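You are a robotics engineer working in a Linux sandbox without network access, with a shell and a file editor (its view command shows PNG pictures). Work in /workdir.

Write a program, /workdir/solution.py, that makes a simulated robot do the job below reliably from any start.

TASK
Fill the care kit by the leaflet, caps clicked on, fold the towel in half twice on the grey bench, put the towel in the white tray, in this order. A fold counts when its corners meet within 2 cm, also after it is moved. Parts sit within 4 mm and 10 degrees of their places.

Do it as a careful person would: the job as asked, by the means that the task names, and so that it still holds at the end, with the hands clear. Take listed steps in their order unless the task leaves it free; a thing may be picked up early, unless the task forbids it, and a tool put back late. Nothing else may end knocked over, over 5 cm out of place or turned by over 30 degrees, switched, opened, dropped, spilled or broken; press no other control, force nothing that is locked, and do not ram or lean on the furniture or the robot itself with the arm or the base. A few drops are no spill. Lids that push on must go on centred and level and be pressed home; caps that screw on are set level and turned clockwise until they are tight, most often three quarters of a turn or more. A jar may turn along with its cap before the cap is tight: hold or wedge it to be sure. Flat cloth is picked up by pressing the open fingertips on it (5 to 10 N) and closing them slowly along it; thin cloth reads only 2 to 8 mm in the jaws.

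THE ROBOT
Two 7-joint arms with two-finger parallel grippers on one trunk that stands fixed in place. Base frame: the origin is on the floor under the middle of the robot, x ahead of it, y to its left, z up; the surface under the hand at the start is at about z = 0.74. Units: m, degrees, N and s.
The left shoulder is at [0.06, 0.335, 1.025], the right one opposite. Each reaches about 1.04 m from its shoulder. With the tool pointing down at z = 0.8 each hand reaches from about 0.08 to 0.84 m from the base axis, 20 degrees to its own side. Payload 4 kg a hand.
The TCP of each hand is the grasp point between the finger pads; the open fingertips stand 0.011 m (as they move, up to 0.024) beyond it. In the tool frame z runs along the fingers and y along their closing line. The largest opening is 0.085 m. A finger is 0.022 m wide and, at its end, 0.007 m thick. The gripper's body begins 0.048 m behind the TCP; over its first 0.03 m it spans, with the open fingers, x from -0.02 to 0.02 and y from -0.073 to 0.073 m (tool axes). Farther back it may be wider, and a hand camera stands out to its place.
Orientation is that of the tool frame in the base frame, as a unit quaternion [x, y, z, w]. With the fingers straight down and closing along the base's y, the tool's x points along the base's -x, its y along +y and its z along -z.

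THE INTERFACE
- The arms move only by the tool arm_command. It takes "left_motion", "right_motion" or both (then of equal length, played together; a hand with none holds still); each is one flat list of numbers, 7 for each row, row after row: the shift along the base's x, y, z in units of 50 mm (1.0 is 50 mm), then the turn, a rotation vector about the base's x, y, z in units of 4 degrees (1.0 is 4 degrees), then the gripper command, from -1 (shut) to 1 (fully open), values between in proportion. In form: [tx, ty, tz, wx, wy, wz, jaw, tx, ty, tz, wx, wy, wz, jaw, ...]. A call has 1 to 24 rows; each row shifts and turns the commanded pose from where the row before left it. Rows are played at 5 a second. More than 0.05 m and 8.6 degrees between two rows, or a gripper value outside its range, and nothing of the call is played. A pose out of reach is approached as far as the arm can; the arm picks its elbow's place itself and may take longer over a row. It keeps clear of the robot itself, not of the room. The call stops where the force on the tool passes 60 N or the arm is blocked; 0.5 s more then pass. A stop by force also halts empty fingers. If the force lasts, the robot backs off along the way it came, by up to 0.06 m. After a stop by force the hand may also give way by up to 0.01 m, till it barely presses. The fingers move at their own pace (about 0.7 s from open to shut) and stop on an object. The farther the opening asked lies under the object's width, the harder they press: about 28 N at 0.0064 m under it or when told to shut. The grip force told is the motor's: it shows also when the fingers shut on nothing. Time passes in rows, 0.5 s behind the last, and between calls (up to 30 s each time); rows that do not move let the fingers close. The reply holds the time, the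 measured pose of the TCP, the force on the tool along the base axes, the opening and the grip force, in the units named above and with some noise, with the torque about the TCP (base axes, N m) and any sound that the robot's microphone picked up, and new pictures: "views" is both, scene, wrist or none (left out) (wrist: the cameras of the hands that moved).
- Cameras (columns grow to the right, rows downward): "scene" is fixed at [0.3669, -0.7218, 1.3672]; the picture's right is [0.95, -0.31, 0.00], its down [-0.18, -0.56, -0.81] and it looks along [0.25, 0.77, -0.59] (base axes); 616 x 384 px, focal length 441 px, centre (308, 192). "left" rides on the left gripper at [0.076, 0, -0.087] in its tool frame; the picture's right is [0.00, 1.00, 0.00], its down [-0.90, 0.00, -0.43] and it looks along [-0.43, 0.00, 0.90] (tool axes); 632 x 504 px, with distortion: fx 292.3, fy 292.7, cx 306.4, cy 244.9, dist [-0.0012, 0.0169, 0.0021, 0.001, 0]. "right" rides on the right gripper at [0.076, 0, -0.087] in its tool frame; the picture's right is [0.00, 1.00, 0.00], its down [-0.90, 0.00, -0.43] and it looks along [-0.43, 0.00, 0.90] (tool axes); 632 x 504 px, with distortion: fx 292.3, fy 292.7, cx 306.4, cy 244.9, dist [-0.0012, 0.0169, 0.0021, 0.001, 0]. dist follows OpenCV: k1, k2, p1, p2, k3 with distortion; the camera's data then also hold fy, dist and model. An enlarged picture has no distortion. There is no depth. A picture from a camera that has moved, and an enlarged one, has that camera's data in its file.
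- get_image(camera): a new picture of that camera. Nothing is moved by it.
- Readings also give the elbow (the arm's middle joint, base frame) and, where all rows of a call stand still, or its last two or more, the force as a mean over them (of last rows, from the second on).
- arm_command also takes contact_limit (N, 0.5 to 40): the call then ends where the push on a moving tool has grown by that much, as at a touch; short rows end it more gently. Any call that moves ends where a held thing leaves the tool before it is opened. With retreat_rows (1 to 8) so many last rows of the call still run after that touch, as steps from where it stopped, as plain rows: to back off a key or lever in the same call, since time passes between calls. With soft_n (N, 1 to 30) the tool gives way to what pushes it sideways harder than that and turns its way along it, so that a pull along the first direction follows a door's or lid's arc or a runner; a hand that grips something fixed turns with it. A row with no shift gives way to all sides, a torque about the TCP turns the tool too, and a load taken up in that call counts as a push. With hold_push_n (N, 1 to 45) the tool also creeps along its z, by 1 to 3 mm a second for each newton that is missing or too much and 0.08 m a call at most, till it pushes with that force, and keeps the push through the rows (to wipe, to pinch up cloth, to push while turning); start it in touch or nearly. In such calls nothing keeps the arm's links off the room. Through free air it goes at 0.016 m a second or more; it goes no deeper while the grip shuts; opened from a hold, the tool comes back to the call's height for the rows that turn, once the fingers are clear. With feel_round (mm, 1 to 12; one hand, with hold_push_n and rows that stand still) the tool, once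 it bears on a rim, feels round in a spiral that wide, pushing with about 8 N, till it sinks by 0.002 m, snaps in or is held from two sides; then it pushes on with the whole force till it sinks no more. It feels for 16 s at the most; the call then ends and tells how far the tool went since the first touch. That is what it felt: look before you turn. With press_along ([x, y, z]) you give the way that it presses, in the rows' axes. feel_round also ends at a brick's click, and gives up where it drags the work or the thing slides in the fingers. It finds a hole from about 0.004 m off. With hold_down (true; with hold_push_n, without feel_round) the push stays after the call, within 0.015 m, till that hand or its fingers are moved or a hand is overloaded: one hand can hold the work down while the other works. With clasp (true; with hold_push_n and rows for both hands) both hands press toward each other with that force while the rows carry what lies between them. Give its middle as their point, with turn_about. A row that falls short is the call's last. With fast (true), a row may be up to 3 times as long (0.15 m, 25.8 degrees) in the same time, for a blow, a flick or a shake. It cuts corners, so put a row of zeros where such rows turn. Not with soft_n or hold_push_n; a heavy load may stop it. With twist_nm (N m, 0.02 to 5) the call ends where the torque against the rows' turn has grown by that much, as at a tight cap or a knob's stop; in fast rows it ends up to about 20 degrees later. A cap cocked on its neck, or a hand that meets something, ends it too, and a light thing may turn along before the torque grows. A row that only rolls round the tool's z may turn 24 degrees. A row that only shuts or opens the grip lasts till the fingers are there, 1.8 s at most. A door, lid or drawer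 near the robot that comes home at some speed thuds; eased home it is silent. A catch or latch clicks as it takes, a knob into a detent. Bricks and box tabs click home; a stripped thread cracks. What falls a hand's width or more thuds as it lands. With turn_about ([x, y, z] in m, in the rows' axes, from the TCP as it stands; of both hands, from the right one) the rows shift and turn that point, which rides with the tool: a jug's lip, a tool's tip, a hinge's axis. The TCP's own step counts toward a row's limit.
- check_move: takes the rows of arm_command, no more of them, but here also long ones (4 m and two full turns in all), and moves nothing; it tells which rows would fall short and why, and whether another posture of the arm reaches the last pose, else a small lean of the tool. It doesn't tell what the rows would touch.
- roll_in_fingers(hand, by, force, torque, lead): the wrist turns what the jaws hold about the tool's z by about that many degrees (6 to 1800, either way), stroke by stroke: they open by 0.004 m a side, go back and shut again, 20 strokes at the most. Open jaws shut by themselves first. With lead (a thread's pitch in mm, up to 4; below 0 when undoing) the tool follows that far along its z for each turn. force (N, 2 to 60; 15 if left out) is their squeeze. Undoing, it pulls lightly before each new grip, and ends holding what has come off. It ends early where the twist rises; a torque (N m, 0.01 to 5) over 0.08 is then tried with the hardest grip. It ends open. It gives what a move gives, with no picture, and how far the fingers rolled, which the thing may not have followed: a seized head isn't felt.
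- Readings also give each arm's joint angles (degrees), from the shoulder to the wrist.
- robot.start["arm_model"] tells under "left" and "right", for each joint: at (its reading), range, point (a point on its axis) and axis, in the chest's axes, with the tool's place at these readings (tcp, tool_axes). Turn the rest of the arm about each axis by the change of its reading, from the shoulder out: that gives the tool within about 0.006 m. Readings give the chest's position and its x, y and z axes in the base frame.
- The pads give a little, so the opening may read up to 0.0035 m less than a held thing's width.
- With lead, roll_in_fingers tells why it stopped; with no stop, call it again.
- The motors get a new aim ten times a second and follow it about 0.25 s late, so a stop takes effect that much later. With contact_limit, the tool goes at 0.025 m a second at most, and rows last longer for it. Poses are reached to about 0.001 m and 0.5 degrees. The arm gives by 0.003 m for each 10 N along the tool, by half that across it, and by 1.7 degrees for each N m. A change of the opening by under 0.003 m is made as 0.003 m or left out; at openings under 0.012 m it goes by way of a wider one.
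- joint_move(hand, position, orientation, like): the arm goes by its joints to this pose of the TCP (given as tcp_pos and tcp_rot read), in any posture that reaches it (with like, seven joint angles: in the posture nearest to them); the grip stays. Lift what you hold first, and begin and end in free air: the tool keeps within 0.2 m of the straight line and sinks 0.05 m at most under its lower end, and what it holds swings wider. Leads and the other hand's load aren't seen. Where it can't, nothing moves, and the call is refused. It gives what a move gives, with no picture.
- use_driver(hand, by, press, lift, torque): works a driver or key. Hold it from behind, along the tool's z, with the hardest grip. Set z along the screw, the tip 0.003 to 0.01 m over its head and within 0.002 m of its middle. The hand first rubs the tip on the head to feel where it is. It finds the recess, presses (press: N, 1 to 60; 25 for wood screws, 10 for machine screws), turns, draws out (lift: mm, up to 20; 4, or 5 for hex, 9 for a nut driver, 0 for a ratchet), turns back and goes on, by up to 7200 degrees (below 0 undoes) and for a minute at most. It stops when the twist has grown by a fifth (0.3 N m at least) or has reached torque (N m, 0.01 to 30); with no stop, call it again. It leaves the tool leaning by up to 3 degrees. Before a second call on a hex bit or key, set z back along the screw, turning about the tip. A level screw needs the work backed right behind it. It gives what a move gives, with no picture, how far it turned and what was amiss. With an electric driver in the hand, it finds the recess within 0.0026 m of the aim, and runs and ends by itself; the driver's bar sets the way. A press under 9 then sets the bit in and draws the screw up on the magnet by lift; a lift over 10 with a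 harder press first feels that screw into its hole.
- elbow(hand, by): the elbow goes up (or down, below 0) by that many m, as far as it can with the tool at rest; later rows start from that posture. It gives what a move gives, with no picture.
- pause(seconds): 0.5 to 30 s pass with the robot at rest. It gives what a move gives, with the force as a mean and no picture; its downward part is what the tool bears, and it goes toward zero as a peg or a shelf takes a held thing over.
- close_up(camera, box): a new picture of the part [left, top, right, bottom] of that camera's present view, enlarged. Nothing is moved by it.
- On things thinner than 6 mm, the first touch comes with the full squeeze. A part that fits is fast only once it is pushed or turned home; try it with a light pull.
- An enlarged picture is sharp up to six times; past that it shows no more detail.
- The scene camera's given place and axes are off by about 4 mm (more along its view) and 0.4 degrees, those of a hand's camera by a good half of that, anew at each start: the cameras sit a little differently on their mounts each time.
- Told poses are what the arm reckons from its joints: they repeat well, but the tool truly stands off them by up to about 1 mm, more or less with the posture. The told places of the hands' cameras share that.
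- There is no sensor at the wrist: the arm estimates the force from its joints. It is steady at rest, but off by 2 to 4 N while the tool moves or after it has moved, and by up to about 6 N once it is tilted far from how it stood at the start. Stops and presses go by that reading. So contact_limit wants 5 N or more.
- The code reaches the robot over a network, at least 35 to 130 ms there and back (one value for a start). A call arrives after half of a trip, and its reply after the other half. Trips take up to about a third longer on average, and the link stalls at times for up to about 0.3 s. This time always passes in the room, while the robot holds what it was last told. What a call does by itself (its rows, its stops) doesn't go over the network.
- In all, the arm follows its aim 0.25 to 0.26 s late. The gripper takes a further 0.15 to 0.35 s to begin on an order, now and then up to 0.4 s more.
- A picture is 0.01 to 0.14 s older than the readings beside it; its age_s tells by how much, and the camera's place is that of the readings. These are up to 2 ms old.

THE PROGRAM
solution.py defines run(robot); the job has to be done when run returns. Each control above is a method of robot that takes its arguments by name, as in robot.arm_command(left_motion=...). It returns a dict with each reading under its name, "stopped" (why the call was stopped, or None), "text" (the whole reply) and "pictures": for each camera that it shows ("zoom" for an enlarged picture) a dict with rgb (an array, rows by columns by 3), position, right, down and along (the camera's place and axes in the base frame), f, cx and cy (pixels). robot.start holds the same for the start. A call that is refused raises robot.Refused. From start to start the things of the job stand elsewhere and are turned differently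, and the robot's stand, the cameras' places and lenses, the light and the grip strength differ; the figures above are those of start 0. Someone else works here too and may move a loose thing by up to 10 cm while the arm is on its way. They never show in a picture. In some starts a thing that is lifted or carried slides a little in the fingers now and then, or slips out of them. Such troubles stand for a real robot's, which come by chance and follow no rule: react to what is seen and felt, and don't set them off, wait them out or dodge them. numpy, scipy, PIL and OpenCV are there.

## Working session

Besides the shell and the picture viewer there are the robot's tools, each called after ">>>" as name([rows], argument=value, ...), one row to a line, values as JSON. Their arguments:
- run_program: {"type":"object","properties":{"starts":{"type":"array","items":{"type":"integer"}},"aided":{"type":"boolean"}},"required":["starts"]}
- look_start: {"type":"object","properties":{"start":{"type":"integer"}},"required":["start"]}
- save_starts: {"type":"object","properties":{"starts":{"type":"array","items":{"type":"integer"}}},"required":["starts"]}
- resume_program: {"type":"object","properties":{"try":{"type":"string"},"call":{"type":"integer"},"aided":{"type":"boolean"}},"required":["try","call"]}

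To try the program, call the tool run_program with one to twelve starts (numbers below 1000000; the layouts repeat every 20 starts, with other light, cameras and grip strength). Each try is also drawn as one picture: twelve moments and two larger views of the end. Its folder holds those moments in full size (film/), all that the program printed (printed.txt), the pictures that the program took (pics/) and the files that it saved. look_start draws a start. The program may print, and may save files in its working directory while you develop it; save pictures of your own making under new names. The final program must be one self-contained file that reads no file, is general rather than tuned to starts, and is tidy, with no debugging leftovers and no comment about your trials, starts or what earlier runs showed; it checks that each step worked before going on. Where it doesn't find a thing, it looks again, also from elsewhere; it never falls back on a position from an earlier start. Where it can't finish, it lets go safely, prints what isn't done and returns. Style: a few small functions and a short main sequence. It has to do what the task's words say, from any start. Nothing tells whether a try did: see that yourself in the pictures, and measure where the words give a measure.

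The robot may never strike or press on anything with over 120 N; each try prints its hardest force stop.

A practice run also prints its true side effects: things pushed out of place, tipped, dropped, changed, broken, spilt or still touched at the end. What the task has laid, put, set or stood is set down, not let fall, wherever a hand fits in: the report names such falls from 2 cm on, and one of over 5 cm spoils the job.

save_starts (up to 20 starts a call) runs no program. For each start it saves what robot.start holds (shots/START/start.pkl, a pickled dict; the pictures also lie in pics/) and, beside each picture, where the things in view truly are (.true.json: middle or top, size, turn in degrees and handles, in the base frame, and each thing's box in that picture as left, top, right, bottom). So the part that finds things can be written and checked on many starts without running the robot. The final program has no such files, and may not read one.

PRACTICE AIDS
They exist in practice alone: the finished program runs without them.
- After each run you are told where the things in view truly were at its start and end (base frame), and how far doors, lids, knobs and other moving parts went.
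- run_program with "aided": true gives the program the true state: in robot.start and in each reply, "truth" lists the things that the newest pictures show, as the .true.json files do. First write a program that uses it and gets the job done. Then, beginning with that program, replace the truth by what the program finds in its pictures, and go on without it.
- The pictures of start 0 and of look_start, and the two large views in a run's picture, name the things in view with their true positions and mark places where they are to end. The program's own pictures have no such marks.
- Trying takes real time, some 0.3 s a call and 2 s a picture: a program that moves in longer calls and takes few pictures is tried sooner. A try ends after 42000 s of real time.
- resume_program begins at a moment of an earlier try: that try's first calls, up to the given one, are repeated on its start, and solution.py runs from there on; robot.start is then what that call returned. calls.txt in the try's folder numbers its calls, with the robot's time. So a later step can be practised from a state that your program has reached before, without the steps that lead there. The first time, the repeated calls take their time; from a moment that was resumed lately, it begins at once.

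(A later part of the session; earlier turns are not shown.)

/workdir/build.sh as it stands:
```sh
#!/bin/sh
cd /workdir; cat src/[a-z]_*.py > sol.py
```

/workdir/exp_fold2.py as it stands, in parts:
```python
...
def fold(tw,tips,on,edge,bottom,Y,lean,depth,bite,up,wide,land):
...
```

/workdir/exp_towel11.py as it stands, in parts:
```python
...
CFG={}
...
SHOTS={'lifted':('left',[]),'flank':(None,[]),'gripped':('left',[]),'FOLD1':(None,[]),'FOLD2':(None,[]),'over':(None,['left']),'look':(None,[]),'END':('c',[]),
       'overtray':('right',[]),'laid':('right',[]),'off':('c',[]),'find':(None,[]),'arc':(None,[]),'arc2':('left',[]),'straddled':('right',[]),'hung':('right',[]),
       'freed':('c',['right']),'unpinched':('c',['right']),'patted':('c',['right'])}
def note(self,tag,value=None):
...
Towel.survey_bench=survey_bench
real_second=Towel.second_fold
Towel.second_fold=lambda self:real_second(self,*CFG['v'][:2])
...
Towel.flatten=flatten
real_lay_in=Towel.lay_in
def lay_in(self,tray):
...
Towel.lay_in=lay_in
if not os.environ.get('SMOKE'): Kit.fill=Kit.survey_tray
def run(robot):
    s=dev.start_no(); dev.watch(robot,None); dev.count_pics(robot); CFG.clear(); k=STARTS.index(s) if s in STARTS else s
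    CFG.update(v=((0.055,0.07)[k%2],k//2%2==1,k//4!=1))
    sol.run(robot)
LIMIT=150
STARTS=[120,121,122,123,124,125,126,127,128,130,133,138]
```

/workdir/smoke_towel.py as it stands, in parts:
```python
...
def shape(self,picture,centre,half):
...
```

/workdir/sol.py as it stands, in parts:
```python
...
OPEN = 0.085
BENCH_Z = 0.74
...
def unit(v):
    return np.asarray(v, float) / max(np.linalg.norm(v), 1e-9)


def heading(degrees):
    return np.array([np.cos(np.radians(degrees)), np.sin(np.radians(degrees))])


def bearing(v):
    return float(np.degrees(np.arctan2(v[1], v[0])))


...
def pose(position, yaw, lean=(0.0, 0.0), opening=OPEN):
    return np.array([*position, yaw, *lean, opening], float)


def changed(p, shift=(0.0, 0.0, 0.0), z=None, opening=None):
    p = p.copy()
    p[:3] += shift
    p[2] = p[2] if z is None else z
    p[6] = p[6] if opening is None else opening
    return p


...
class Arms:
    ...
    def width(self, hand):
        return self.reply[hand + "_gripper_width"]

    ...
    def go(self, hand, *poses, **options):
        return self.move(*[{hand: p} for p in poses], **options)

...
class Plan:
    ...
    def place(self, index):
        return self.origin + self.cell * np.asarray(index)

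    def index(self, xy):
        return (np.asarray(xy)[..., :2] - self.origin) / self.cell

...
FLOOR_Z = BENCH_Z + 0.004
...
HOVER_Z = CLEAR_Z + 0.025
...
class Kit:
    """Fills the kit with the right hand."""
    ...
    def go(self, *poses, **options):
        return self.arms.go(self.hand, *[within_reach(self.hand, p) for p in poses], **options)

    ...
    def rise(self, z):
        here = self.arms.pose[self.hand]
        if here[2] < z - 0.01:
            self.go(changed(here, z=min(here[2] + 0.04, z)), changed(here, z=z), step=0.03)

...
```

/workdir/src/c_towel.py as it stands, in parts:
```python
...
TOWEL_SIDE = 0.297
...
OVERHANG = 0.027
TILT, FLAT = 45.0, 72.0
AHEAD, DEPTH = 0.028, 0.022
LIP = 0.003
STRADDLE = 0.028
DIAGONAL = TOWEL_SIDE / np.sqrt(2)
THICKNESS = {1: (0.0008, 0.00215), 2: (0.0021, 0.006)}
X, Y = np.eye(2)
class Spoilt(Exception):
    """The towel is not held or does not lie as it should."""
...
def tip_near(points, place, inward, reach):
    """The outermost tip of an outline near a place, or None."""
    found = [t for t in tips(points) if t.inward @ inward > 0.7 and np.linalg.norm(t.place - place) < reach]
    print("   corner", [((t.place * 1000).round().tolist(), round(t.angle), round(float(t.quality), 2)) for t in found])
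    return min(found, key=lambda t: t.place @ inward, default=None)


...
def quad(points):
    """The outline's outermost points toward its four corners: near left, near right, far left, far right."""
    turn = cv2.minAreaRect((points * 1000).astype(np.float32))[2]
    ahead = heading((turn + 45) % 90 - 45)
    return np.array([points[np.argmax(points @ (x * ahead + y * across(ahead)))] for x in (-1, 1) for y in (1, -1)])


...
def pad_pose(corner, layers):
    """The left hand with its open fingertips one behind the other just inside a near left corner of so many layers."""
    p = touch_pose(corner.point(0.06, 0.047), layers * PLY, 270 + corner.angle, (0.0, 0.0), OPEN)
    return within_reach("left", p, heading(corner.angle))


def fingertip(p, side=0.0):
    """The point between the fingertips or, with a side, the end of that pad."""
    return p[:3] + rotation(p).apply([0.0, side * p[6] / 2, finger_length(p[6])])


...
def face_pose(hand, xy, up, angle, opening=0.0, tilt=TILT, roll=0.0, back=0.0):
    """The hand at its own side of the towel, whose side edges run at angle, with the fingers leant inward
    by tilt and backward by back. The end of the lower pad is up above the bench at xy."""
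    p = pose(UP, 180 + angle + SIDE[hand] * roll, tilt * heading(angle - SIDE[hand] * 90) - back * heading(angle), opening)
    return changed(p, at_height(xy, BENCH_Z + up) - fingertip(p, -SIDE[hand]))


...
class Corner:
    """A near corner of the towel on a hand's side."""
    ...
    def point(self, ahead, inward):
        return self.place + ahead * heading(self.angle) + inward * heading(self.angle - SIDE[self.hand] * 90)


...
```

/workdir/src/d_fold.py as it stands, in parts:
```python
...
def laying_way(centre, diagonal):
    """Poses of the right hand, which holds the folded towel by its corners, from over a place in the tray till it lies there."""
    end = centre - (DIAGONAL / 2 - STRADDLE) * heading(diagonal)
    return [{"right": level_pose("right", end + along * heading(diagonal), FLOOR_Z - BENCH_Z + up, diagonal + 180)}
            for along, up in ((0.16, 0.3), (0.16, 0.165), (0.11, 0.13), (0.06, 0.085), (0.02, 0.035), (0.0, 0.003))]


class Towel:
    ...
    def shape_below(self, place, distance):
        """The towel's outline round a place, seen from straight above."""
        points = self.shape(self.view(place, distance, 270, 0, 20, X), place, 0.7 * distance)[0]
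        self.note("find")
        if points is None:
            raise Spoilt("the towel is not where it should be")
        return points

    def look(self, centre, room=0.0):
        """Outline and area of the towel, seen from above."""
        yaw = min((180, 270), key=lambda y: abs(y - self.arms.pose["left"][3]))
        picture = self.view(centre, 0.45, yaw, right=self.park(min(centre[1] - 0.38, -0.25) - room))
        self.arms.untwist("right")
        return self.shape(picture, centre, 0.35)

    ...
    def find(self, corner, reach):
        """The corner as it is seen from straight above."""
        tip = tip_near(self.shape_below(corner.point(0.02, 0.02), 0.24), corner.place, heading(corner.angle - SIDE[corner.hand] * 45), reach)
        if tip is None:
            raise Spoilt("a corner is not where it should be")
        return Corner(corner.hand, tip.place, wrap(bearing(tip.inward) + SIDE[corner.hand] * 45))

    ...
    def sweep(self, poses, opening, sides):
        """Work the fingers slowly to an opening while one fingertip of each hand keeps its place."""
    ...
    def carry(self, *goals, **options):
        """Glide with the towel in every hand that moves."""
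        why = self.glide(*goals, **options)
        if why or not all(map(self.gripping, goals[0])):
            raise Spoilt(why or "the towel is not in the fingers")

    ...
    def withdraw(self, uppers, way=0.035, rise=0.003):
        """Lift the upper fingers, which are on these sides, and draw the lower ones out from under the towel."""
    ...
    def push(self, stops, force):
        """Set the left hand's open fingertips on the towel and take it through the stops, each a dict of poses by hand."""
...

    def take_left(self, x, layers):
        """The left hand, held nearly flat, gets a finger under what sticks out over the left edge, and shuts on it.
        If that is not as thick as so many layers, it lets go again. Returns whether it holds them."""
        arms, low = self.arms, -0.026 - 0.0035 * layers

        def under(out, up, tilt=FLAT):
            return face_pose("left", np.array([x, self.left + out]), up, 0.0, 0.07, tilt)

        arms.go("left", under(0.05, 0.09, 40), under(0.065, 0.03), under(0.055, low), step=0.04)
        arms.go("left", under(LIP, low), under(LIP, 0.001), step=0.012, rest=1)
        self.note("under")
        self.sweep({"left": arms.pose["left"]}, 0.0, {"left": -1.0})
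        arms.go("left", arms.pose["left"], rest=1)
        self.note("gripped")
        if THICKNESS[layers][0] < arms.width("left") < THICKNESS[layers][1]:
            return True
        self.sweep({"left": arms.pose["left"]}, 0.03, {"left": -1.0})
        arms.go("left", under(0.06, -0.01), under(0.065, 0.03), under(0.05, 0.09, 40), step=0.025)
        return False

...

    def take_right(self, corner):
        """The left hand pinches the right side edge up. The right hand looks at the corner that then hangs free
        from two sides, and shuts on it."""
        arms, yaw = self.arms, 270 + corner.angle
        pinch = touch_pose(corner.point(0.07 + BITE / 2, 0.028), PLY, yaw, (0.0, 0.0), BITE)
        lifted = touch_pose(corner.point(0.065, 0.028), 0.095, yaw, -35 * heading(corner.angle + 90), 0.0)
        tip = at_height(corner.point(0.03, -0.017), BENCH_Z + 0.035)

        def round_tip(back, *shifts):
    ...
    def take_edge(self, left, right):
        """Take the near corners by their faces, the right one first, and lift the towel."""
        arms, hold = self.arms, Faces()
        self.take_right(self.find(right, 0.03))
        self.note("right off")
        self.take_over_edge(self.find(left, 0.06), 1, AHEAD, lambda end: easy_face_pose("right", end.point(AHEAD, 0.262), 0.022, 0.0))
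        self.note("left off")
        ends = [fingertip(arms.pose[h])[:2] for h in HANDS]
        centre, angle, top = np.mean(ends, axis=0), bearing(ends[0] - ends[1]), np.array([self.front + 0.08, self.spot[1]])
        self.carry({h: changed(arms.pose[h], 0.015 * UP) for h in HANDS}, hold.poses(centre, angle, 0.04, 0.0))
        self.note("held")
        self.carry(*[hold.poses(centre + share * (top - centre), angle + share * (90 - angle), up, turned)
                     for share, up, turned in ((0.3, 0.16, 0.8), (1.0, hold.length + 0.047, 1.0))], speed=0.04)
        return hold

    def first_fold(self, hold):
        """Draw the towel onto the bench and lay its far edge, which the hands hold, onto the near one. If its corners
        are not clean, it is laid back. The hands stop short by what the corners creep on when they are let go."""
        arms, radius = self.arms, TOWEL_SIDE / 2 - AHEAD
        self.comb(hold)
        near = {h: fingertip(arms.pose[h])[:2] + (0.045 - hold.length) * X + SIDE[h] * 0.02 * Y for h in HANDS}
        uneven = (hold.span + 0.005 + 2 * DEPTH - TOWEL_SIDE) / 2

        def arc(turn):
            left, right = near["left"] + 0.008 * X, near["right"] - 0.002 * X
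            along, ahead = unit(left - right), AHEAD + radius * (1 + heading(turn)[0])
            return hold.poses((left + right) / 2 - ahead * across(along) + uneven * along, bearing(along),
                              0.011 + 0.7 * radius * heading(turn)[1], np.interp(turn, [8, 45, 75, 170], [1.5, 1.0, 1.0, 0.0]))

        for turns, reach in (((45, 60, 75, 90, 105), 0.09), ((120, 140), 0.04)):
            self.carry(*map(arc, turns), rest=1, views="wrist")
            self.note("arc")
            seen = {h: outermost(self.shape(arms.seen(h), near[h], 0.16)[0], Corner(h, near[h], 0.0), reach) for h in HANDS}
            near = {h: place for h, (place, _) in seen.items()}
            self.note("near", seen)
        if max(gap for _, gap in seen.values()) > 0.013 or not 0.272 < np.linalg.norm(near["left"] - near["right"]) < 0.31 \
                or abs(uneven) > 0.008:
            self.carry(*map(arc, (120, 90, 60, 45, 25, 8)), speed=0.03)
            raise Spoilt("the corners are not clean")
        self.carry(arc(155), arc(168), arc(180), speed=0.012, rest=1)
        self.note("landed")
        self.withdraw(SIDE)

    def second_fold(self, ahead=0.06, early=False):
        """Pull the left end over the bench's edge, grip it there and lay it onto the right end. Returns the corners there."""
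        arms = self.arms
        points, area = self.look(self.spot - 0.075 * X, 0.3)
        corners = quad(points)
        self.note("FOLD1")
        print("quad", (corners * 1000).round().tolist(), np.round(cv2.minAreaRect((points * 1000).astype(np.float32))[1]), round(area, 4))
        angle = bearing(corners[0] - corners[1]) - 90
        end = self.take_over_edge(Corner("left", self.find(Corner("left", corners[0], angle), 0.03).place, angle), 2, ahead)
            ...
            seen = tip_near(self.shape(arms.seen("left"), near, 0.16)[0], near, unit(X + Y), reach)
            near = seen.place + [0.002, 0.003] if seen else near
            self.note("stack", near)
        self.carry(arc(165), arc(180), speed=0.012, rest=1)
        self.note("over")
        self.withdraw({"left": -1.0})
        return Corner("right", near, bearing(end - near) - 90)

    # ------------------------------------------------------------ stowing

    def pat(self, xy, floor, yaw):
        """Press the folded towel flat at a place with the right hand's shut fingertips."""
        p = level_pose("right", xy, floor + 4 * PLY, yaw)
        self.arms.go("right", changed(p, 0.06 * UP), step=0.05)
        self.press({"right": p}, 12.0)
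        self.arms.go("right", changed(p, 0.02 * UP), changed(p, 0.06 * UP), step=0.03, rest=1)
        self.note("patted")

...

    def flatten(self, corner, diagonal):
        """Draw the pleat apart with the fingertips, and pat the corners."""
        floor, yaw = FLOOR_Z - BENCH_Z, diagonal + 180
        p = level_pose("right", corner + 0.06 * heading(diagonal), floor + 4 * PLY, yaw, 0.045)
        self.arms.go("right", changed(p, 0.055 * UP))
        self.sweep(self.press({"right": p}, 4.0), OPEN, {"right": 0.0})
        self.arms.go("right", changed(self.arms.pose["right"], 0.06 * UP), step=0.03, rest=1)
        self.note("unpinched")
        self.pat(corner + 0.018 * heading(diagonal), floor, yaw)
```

View /workdir/viz/a.png

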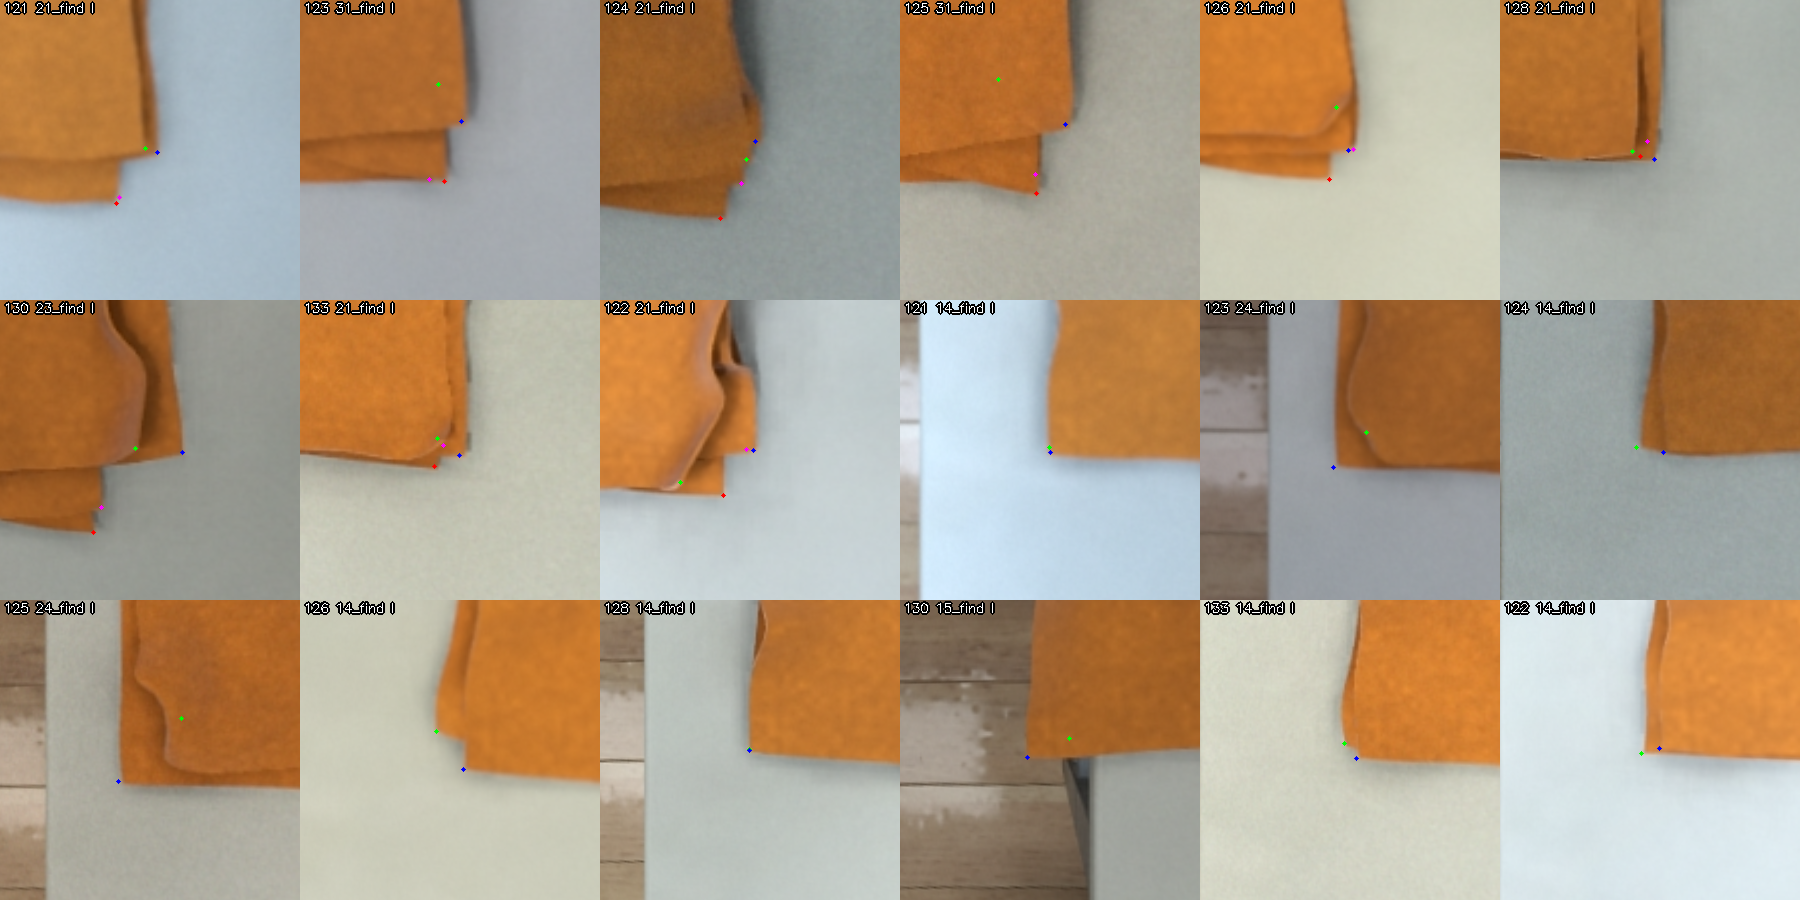

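```bash
cd /workdir; python3 z2.py 6 300 '049_120,121,122,124,126,127,128,130,133:15_find:left:w' '049_123,125:25_find:left:w' '049_127:16_find:left:w' '049_120,122,126,128,130,133:1[67]_gripped:scene'
```

```text
18
```

View /workdir/viz/a.png

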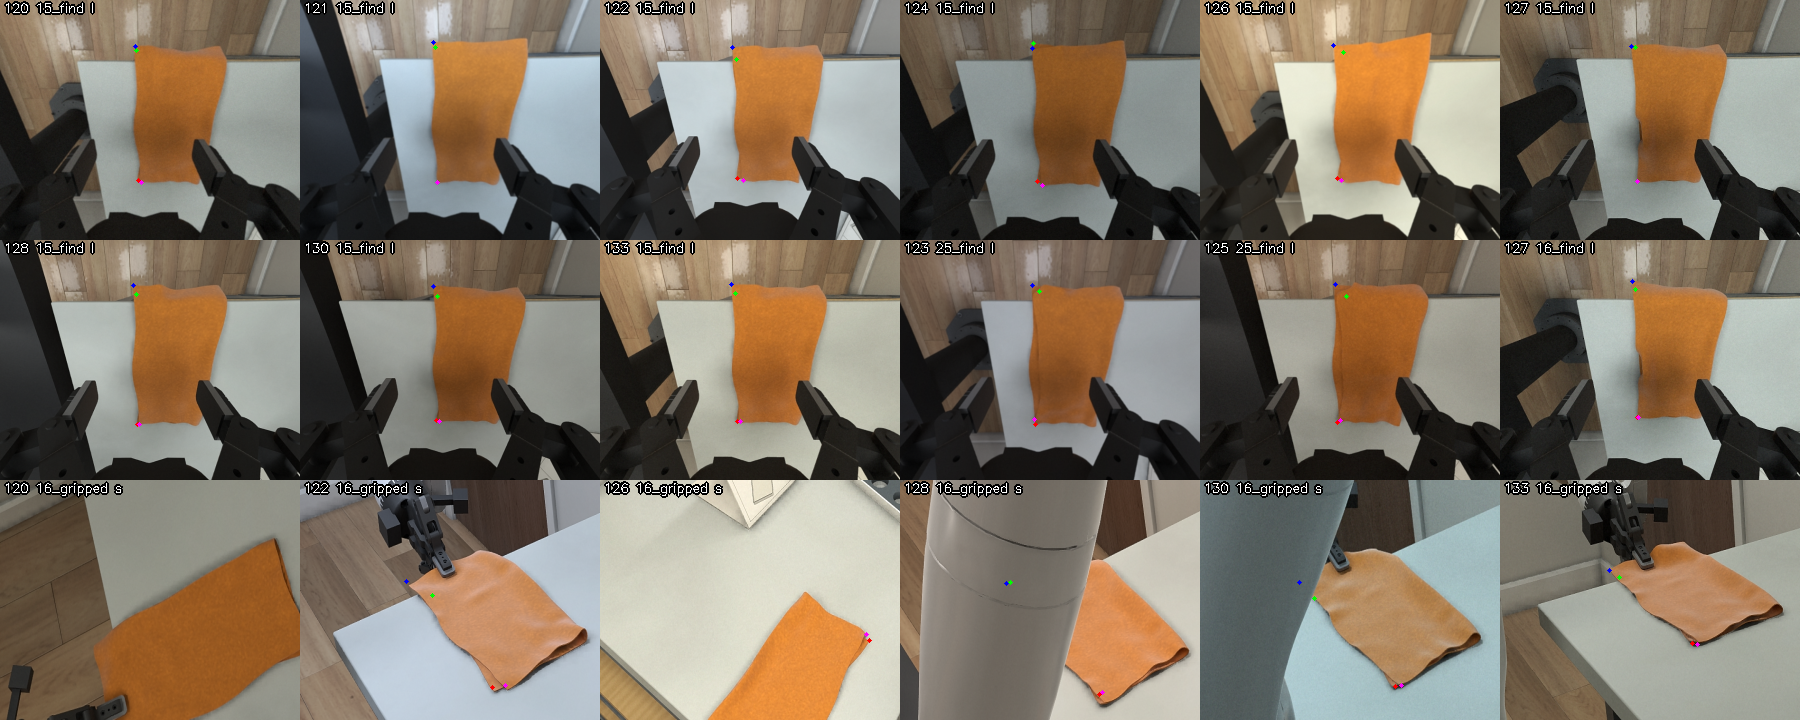

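```bash
cd /workdir; cp -r src old_src12; python3 - <<'E'
import re
s=open('src/d_fold.py').read()
a=s.index('    def take_left(self, x, layers):'); b=s.index('    def take_right(self, corner):')
s=s[:a]+'''    def at_edge(self, x, out, up, opening, tilt=FLAT):
        """The left hand, held nearly flat, with the end of its lower pad so far out from the bench's left edge."""
        return face_pose("left", np.array([x, self.left + out]), up, 0.0, opening, tilt)

    def shut_left(self, x, layers):
        """Slide the left hand's lower finger along the bench's edge and shut. If what it gets is not as thick as so many layers,
        it lets go again. Returns whether it holds them."""
        arms = self.arms
        arms.go("left", self.at_edge(x, LIP, 0.001, arms.pose["left"][6]), step=0.012, rest=1)
        self.note("under")
        self.sweep({"left": arms.pose["left"]}, 0.0, {"left": -1.0})
        arms.go("left", arms.pose["left"], rest=1)
        self.note("gripped")
        if THICKNESS[layers][0] < arms.width("left") < THICKNESS[layers][1]:
            return True
        self.sweep({"left": arms.pose["left"]}, 0.03, {"left": -1.0})
        arms.go("left", *[self.at_edge(x, out, up, 0.07, tilt) for out, up, tilt in CLEAR_OF_EDGE[::-1]], step=0.025)
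        return False

    def take_left(self, x, layers):
        """Get a finger under what sticks out over the left edge, well beyond the corner, which may droop, and grip at x."""
        *clear, low, level = [self.at_edge(x + PLOUGH, out, up, 0.07, tilt) for out, up, tilt in CLEAR_OF_EDGE + ((LIP, -0.033, FLAT), (LIP, 0.001, FLAT))]
        self.arms.go("left", *clear, step=0.04)
        self.arms.go("left", low, level, step=0.012)
        return self.shut_left(x, layers)

    def take_over_edge(self, corner, layers, follow=None):
        """Pull the near left corner out over the bench's left edge and take all its layers by their faces.
        A right hand that holds the towel follows by the pose that follow gives. Returns the corner's place."""
        end = Corner("left", np.array([max(corner.place[0], 0.31, self.front + 0.05), self.left + OVERHANG]), 0.0)
        for _ in range(3):
            stops = [{"left": pad_pose(c, layers)} for c in (corner, end)]
            if follow:
                stops[0]["right"], stops[1]["right"] = self.arms.pose["right"], follow(end)
            self.push(stops, 6.0)
            points = self.shape_below(end.point(0.02, 0.035), 0.24)
            x = points[np.abs(points[:, 1] - self.left + 0.012) < 0.012, 0].min(initial=end.place[0])
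            y = points[np.abs(points[:, 0] - x - 0.035) < 0.035, 1].max(initial=-9.0)
            print("   edge", round(x - end.place[0], 3), "overhang", round(y - self.left, 3))
            if y < self.left - 0.08 or abs(x - end.place[0]) > 0.05:
                break
            if 0.011 < y - self.left < 0.04 and self.take_left(x + self.ahead(layers), layers):
                return np.array([x, end.place[1]])
            corner = Corner("left", np.array([x, y + 0.006]), 0.0)
        raise Spoilt("the left hand did not get the towel's edge")

    def ahead(self, layers):
        return AHEAD

    def uncurl(self, x, tilt=-5):
        """Bend the edge that the left hand holds upward, against a crease that would make the corner stand up after the fold."""
        self.carry(*[{"left": self.at_edge(x, LIP, up, 0.0, t)} for up, t in ((0.005, tilt), (0.001, FLAT))])
        self.note("uncurled")

'''+s[b:]
s=s.replace('''self.take_over_edge(self.find(left, 0.06), 1, AHEAD, lambda''','''self.take_over_edge(self.find(left, 0.1), 1, lambda''')
s=s.replace('''near["left"] + 0.008 * X, near["right"] - 0.002 * X''','''near["left"] + 0.008 * X, near["right"] - 0.007 * X''')
s=s.replace('''    def first_fold(self, hold):''','''    def first_fold(self, hold, again=False):''')
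s=s.replace('''                or abs(uneven) > 0.008:''','''                or abs(uneven) > 0.008 or again:''')
a=s.index('    def second_fold('); b=s.index('    # ------------------------------------------------------------ stowing')
s=s[:a]+'''    def second_fold(self):
        """Pull the left end over the bench's edge, grip its middle and lay it onto the right end. Returns the corners there."""
        arms = self.arms
        points, area = self.look(self.spot - 0.075 * X, 0.3)
        corners = quad(points)
        self.note("FOLD1")
        print("quad", (corners * 1000).round().tolist(), np.round(cv2.minAreaRect((points * 1000).astype(np.float32))[1]), round(area, 4))
        angle = bearing(corners[0] - corners[1]) - 90
        end = self.take_over_edge(Corner("left", self.find(Corner("left", corners[0], angle), 0.03).place, angle), 2)
        self.to_middle(end)
        self.note("left off")
        start, near = fingertip(arms.pose["left"])[:2], end - TOWEL_SIDE * Y + 0.012 * Y

        def arc(turn):
            angle, share = bearing(end - near) - 90, (1 - heading(turn)[0]) / 2
            goal = Corner("right", near, angle).point(MIDDLE - 0.002, end[1] - start[1] + 0.008)
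            return {"left": face_pose("left", start + share * (goal - start), 0.014 + 0.1 * heading(turn)[1], angle * turn / 180, 0.0,
                                      np.clip(90 - turn, -40, FLAT))}

        self.carry(*map(arc, range(15, 106, 15)), rest=1, views="wrist")
        self.note("arc2")
        seen = tip_near(self.shape(arms.seen("left"), near, 0.16)[0], near, unit(X + Y), 0.06)
        near = seen.place if seen else near
        self.note("stack", near)
        self.carry(*map(arc, range(120, 181, 15)), speed=0.015, rest=1)
        self.note("over")
        self.withdraw({"left": -1.0})
        return Corner("right", near, bearing(end - near) - 90)

    def to_middle(self, end):
        self.uncurl(end[0] + AHEAD)
        self.sweep({"left": self.arms.pose["left"]}, 0.028, {"left": -1.0})
        if not self.shut_left(end[0] + MIDDLE, 2):
            raise Spoilt("the left hand did not get the towel's end")

'''+s[b:]
a=s.index('    def flatten(')
s=s[:a]+'''    def flatten(self, corner, diagonal):
        """Pat the pleat flat."""
        for along in (0.04, 0.016):
            self.pat(corner + along * heading(diagonal), FLOOR_Z - BENCH_Z, diagonal + 180)
'''
s=s.replace("((0.16, 0.3), (0.16, 0.165), (0.11, 0.13), (0.06, 0.085), (0.02, 0.035), (0.0, 0.003))","((0.16, 0.3), (0.19, 0.195), (0.165, 0.172), (0.115, 0.135), (0.06, 0.085), (0.02, 0.035), (0.0, 0.003))")
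open('src/d_fold.py','w').write(s)
s=open('src/c_towel.py').read()
s=s.replace("LIP = 0.003\n","LIP = 0.003\nMIDDLE, PLOUGH = 0.07, 0.07\nCLEAR_OF_EDGE = ((0.05, 0.09, 40), (0.065, 0.03, FLAT), (0.055, -0.033, FLAT))\n")
open('src/c_towel.py','w').write(s)
s=open('exp_towel11.py').read()
a=s.index('real_second=Towel.second_fold'); b=s.index('real_lay_in=')
s=s[:a]+'''real_middle=Towel.to_middle
Towel.to_middle=lambda self,end:self.uncurl(end[0]+MIDDLE,-20) if CFG['v']=='A2' else real_middle(self,end)
Towel.ahead=lambda self,layers:MIDDLE if layers==2 and CFG['v']=='A2' else AHEAD
real_first=Towel.first_fold
def first_fold(self,hold):
    CFG['n']=CFG.get('n',0)+1; real_first(self,hold,CFG['v']=='B' and CFG['n']==1)
Towel.first_fold=first_fold
real_fill=Kit.fill
def fill(self):
    try: real_fill(self)
    except Failed as why: dev.log('KIT FAILED',why); self.rise(HOVER_Z+0.05); self.go(changed(self.arms.pose['right'],opening=OPEN))
if not os.environ.get('SMOKE'): Kit.fill=fill
'''+s[b:]
s=s.replace("if not os.environ.get('SMOKE'): Kit.fill=Kit.survey_tray\n","")
s=s.replace("CFG.update(v=((0.055,0.07)[k%2],k//2%2==1,k//4!=1))","CFG.update(v=('A1','A2','B')[k%3])")
s=s.replace("LIMIT=150","LIMIT=200").replace("STARTS=[120,121,122,123,124,125,126,127,128,130,133,138]","STARTS=[140,141,142,143,144,145,146,147,149,150,151,152]")
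s=s.replace("'straddled':('right',[])","'uncurled':('left',[]),'straddled':('right',[])")
open('exp_towel12.py','w').write(s)
E
./build.sh; python3 smoke_towel.py exp_towel12 0 10 7 5; cp exp_towel12.py solution.py
```

```text
0 104 211 {} GAPS {'rightgrip': 0.037} LOW {'look area 0.0471l': -0.004, 'look area 0.0471r': -0.004, 'pressedl': -0.008, 'pressedr': -0.007, 'shutl': -0.002, 'shutr': -0.002, 'findl': -0.006, 'FOLD2r': 0.0, 'pattedr': -0.007} ['END']
10 102 210 {} GAPS {'rightgrip': 0.037} LOW {'look area 0.0471l': -0.004, 'look area 0.0471r': -0.004, 'pressedl': -0.007, 'pressedr': -0.007, 'shutl': -0.001, 'shutr': -0.001, 'findl': -0.006, 'grippedl': -0.004, 'FOLD2r': 0.0, 'pattedr': -0.007} ['END']
7 102 207 {} GAPS {'rightgrip': 0.037} LOW {'look area 0.0471l': -0.004, 'look area 0.0471r': -0.004, 'pressedl': -0.007, 'pressedr': -0.007, 'shutl': -0.001, 'shutr': -0.001, 'findl': -0.006, 'grippedl': -0.004, 'FOLD2r': 0.0, 'pattedr': -0.007} ['END']
5 143 294 {} GAPS {'rightgrip': 0.037} LOW {'look area 0.0473l': -0.004, 'look area 0.0473r': -0.004, 'pressedl': -0.008, 'pressedr': -0.007, 'shutl': -0.002, 'shutr': -0.002, 'findl': -0.006, 'FOLD2r': 0.0, 'pattedr': -0.007} ['END']
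```

```bash
cd /workdir; python3 - <<'E'
s=open('src/d_fold.py').read()
s=s.replace('''        self.carry(*[{"left": self.at_edge(x, LIP, up, 0.0, t)} for up, t in ((0.005, tilt), (0.001, FLAT))])''','''        roll = [{"left": self.at_edge(x, LIP, up, 0.0, t)} for up, t in np.linspace((0.001, FLAT), (0.006, tilt), 6)]
        self.carry(*roll[1:], *roll[::-1])''')
open('src/d_fold.py','w').write(s)
E
./build.sh; python3 smoke_towel.py exp_towel12 0 10
```

```text
0 104 211 {} GAPS {'rightgrip': 0.037} LOW {'look area 0.0471l': -0.004, 'look area 0.0471r': -0.004, 'pressedl': -0.008, 'pressedr': -0.007, 'shutl': -0.002, 'shutr': -0.002, 'findl': -0.006, 'FOLD2r': 0.0, 'pattedr': -0.007} ['END']
10 102 210 {} GAPS {'rightgrip': 0.037} LOW {'look area 0.0471l': -0.004, 'look area 0.0471r': -0.004, 'pressedl': -0.007, 'pressedr': -0.007, 'shutl': -0.001, 'shutr': -0.001, 'findl': -0.006, 'FOLD2r': 0.0, 'pattedr': -0.007} ['END']
```

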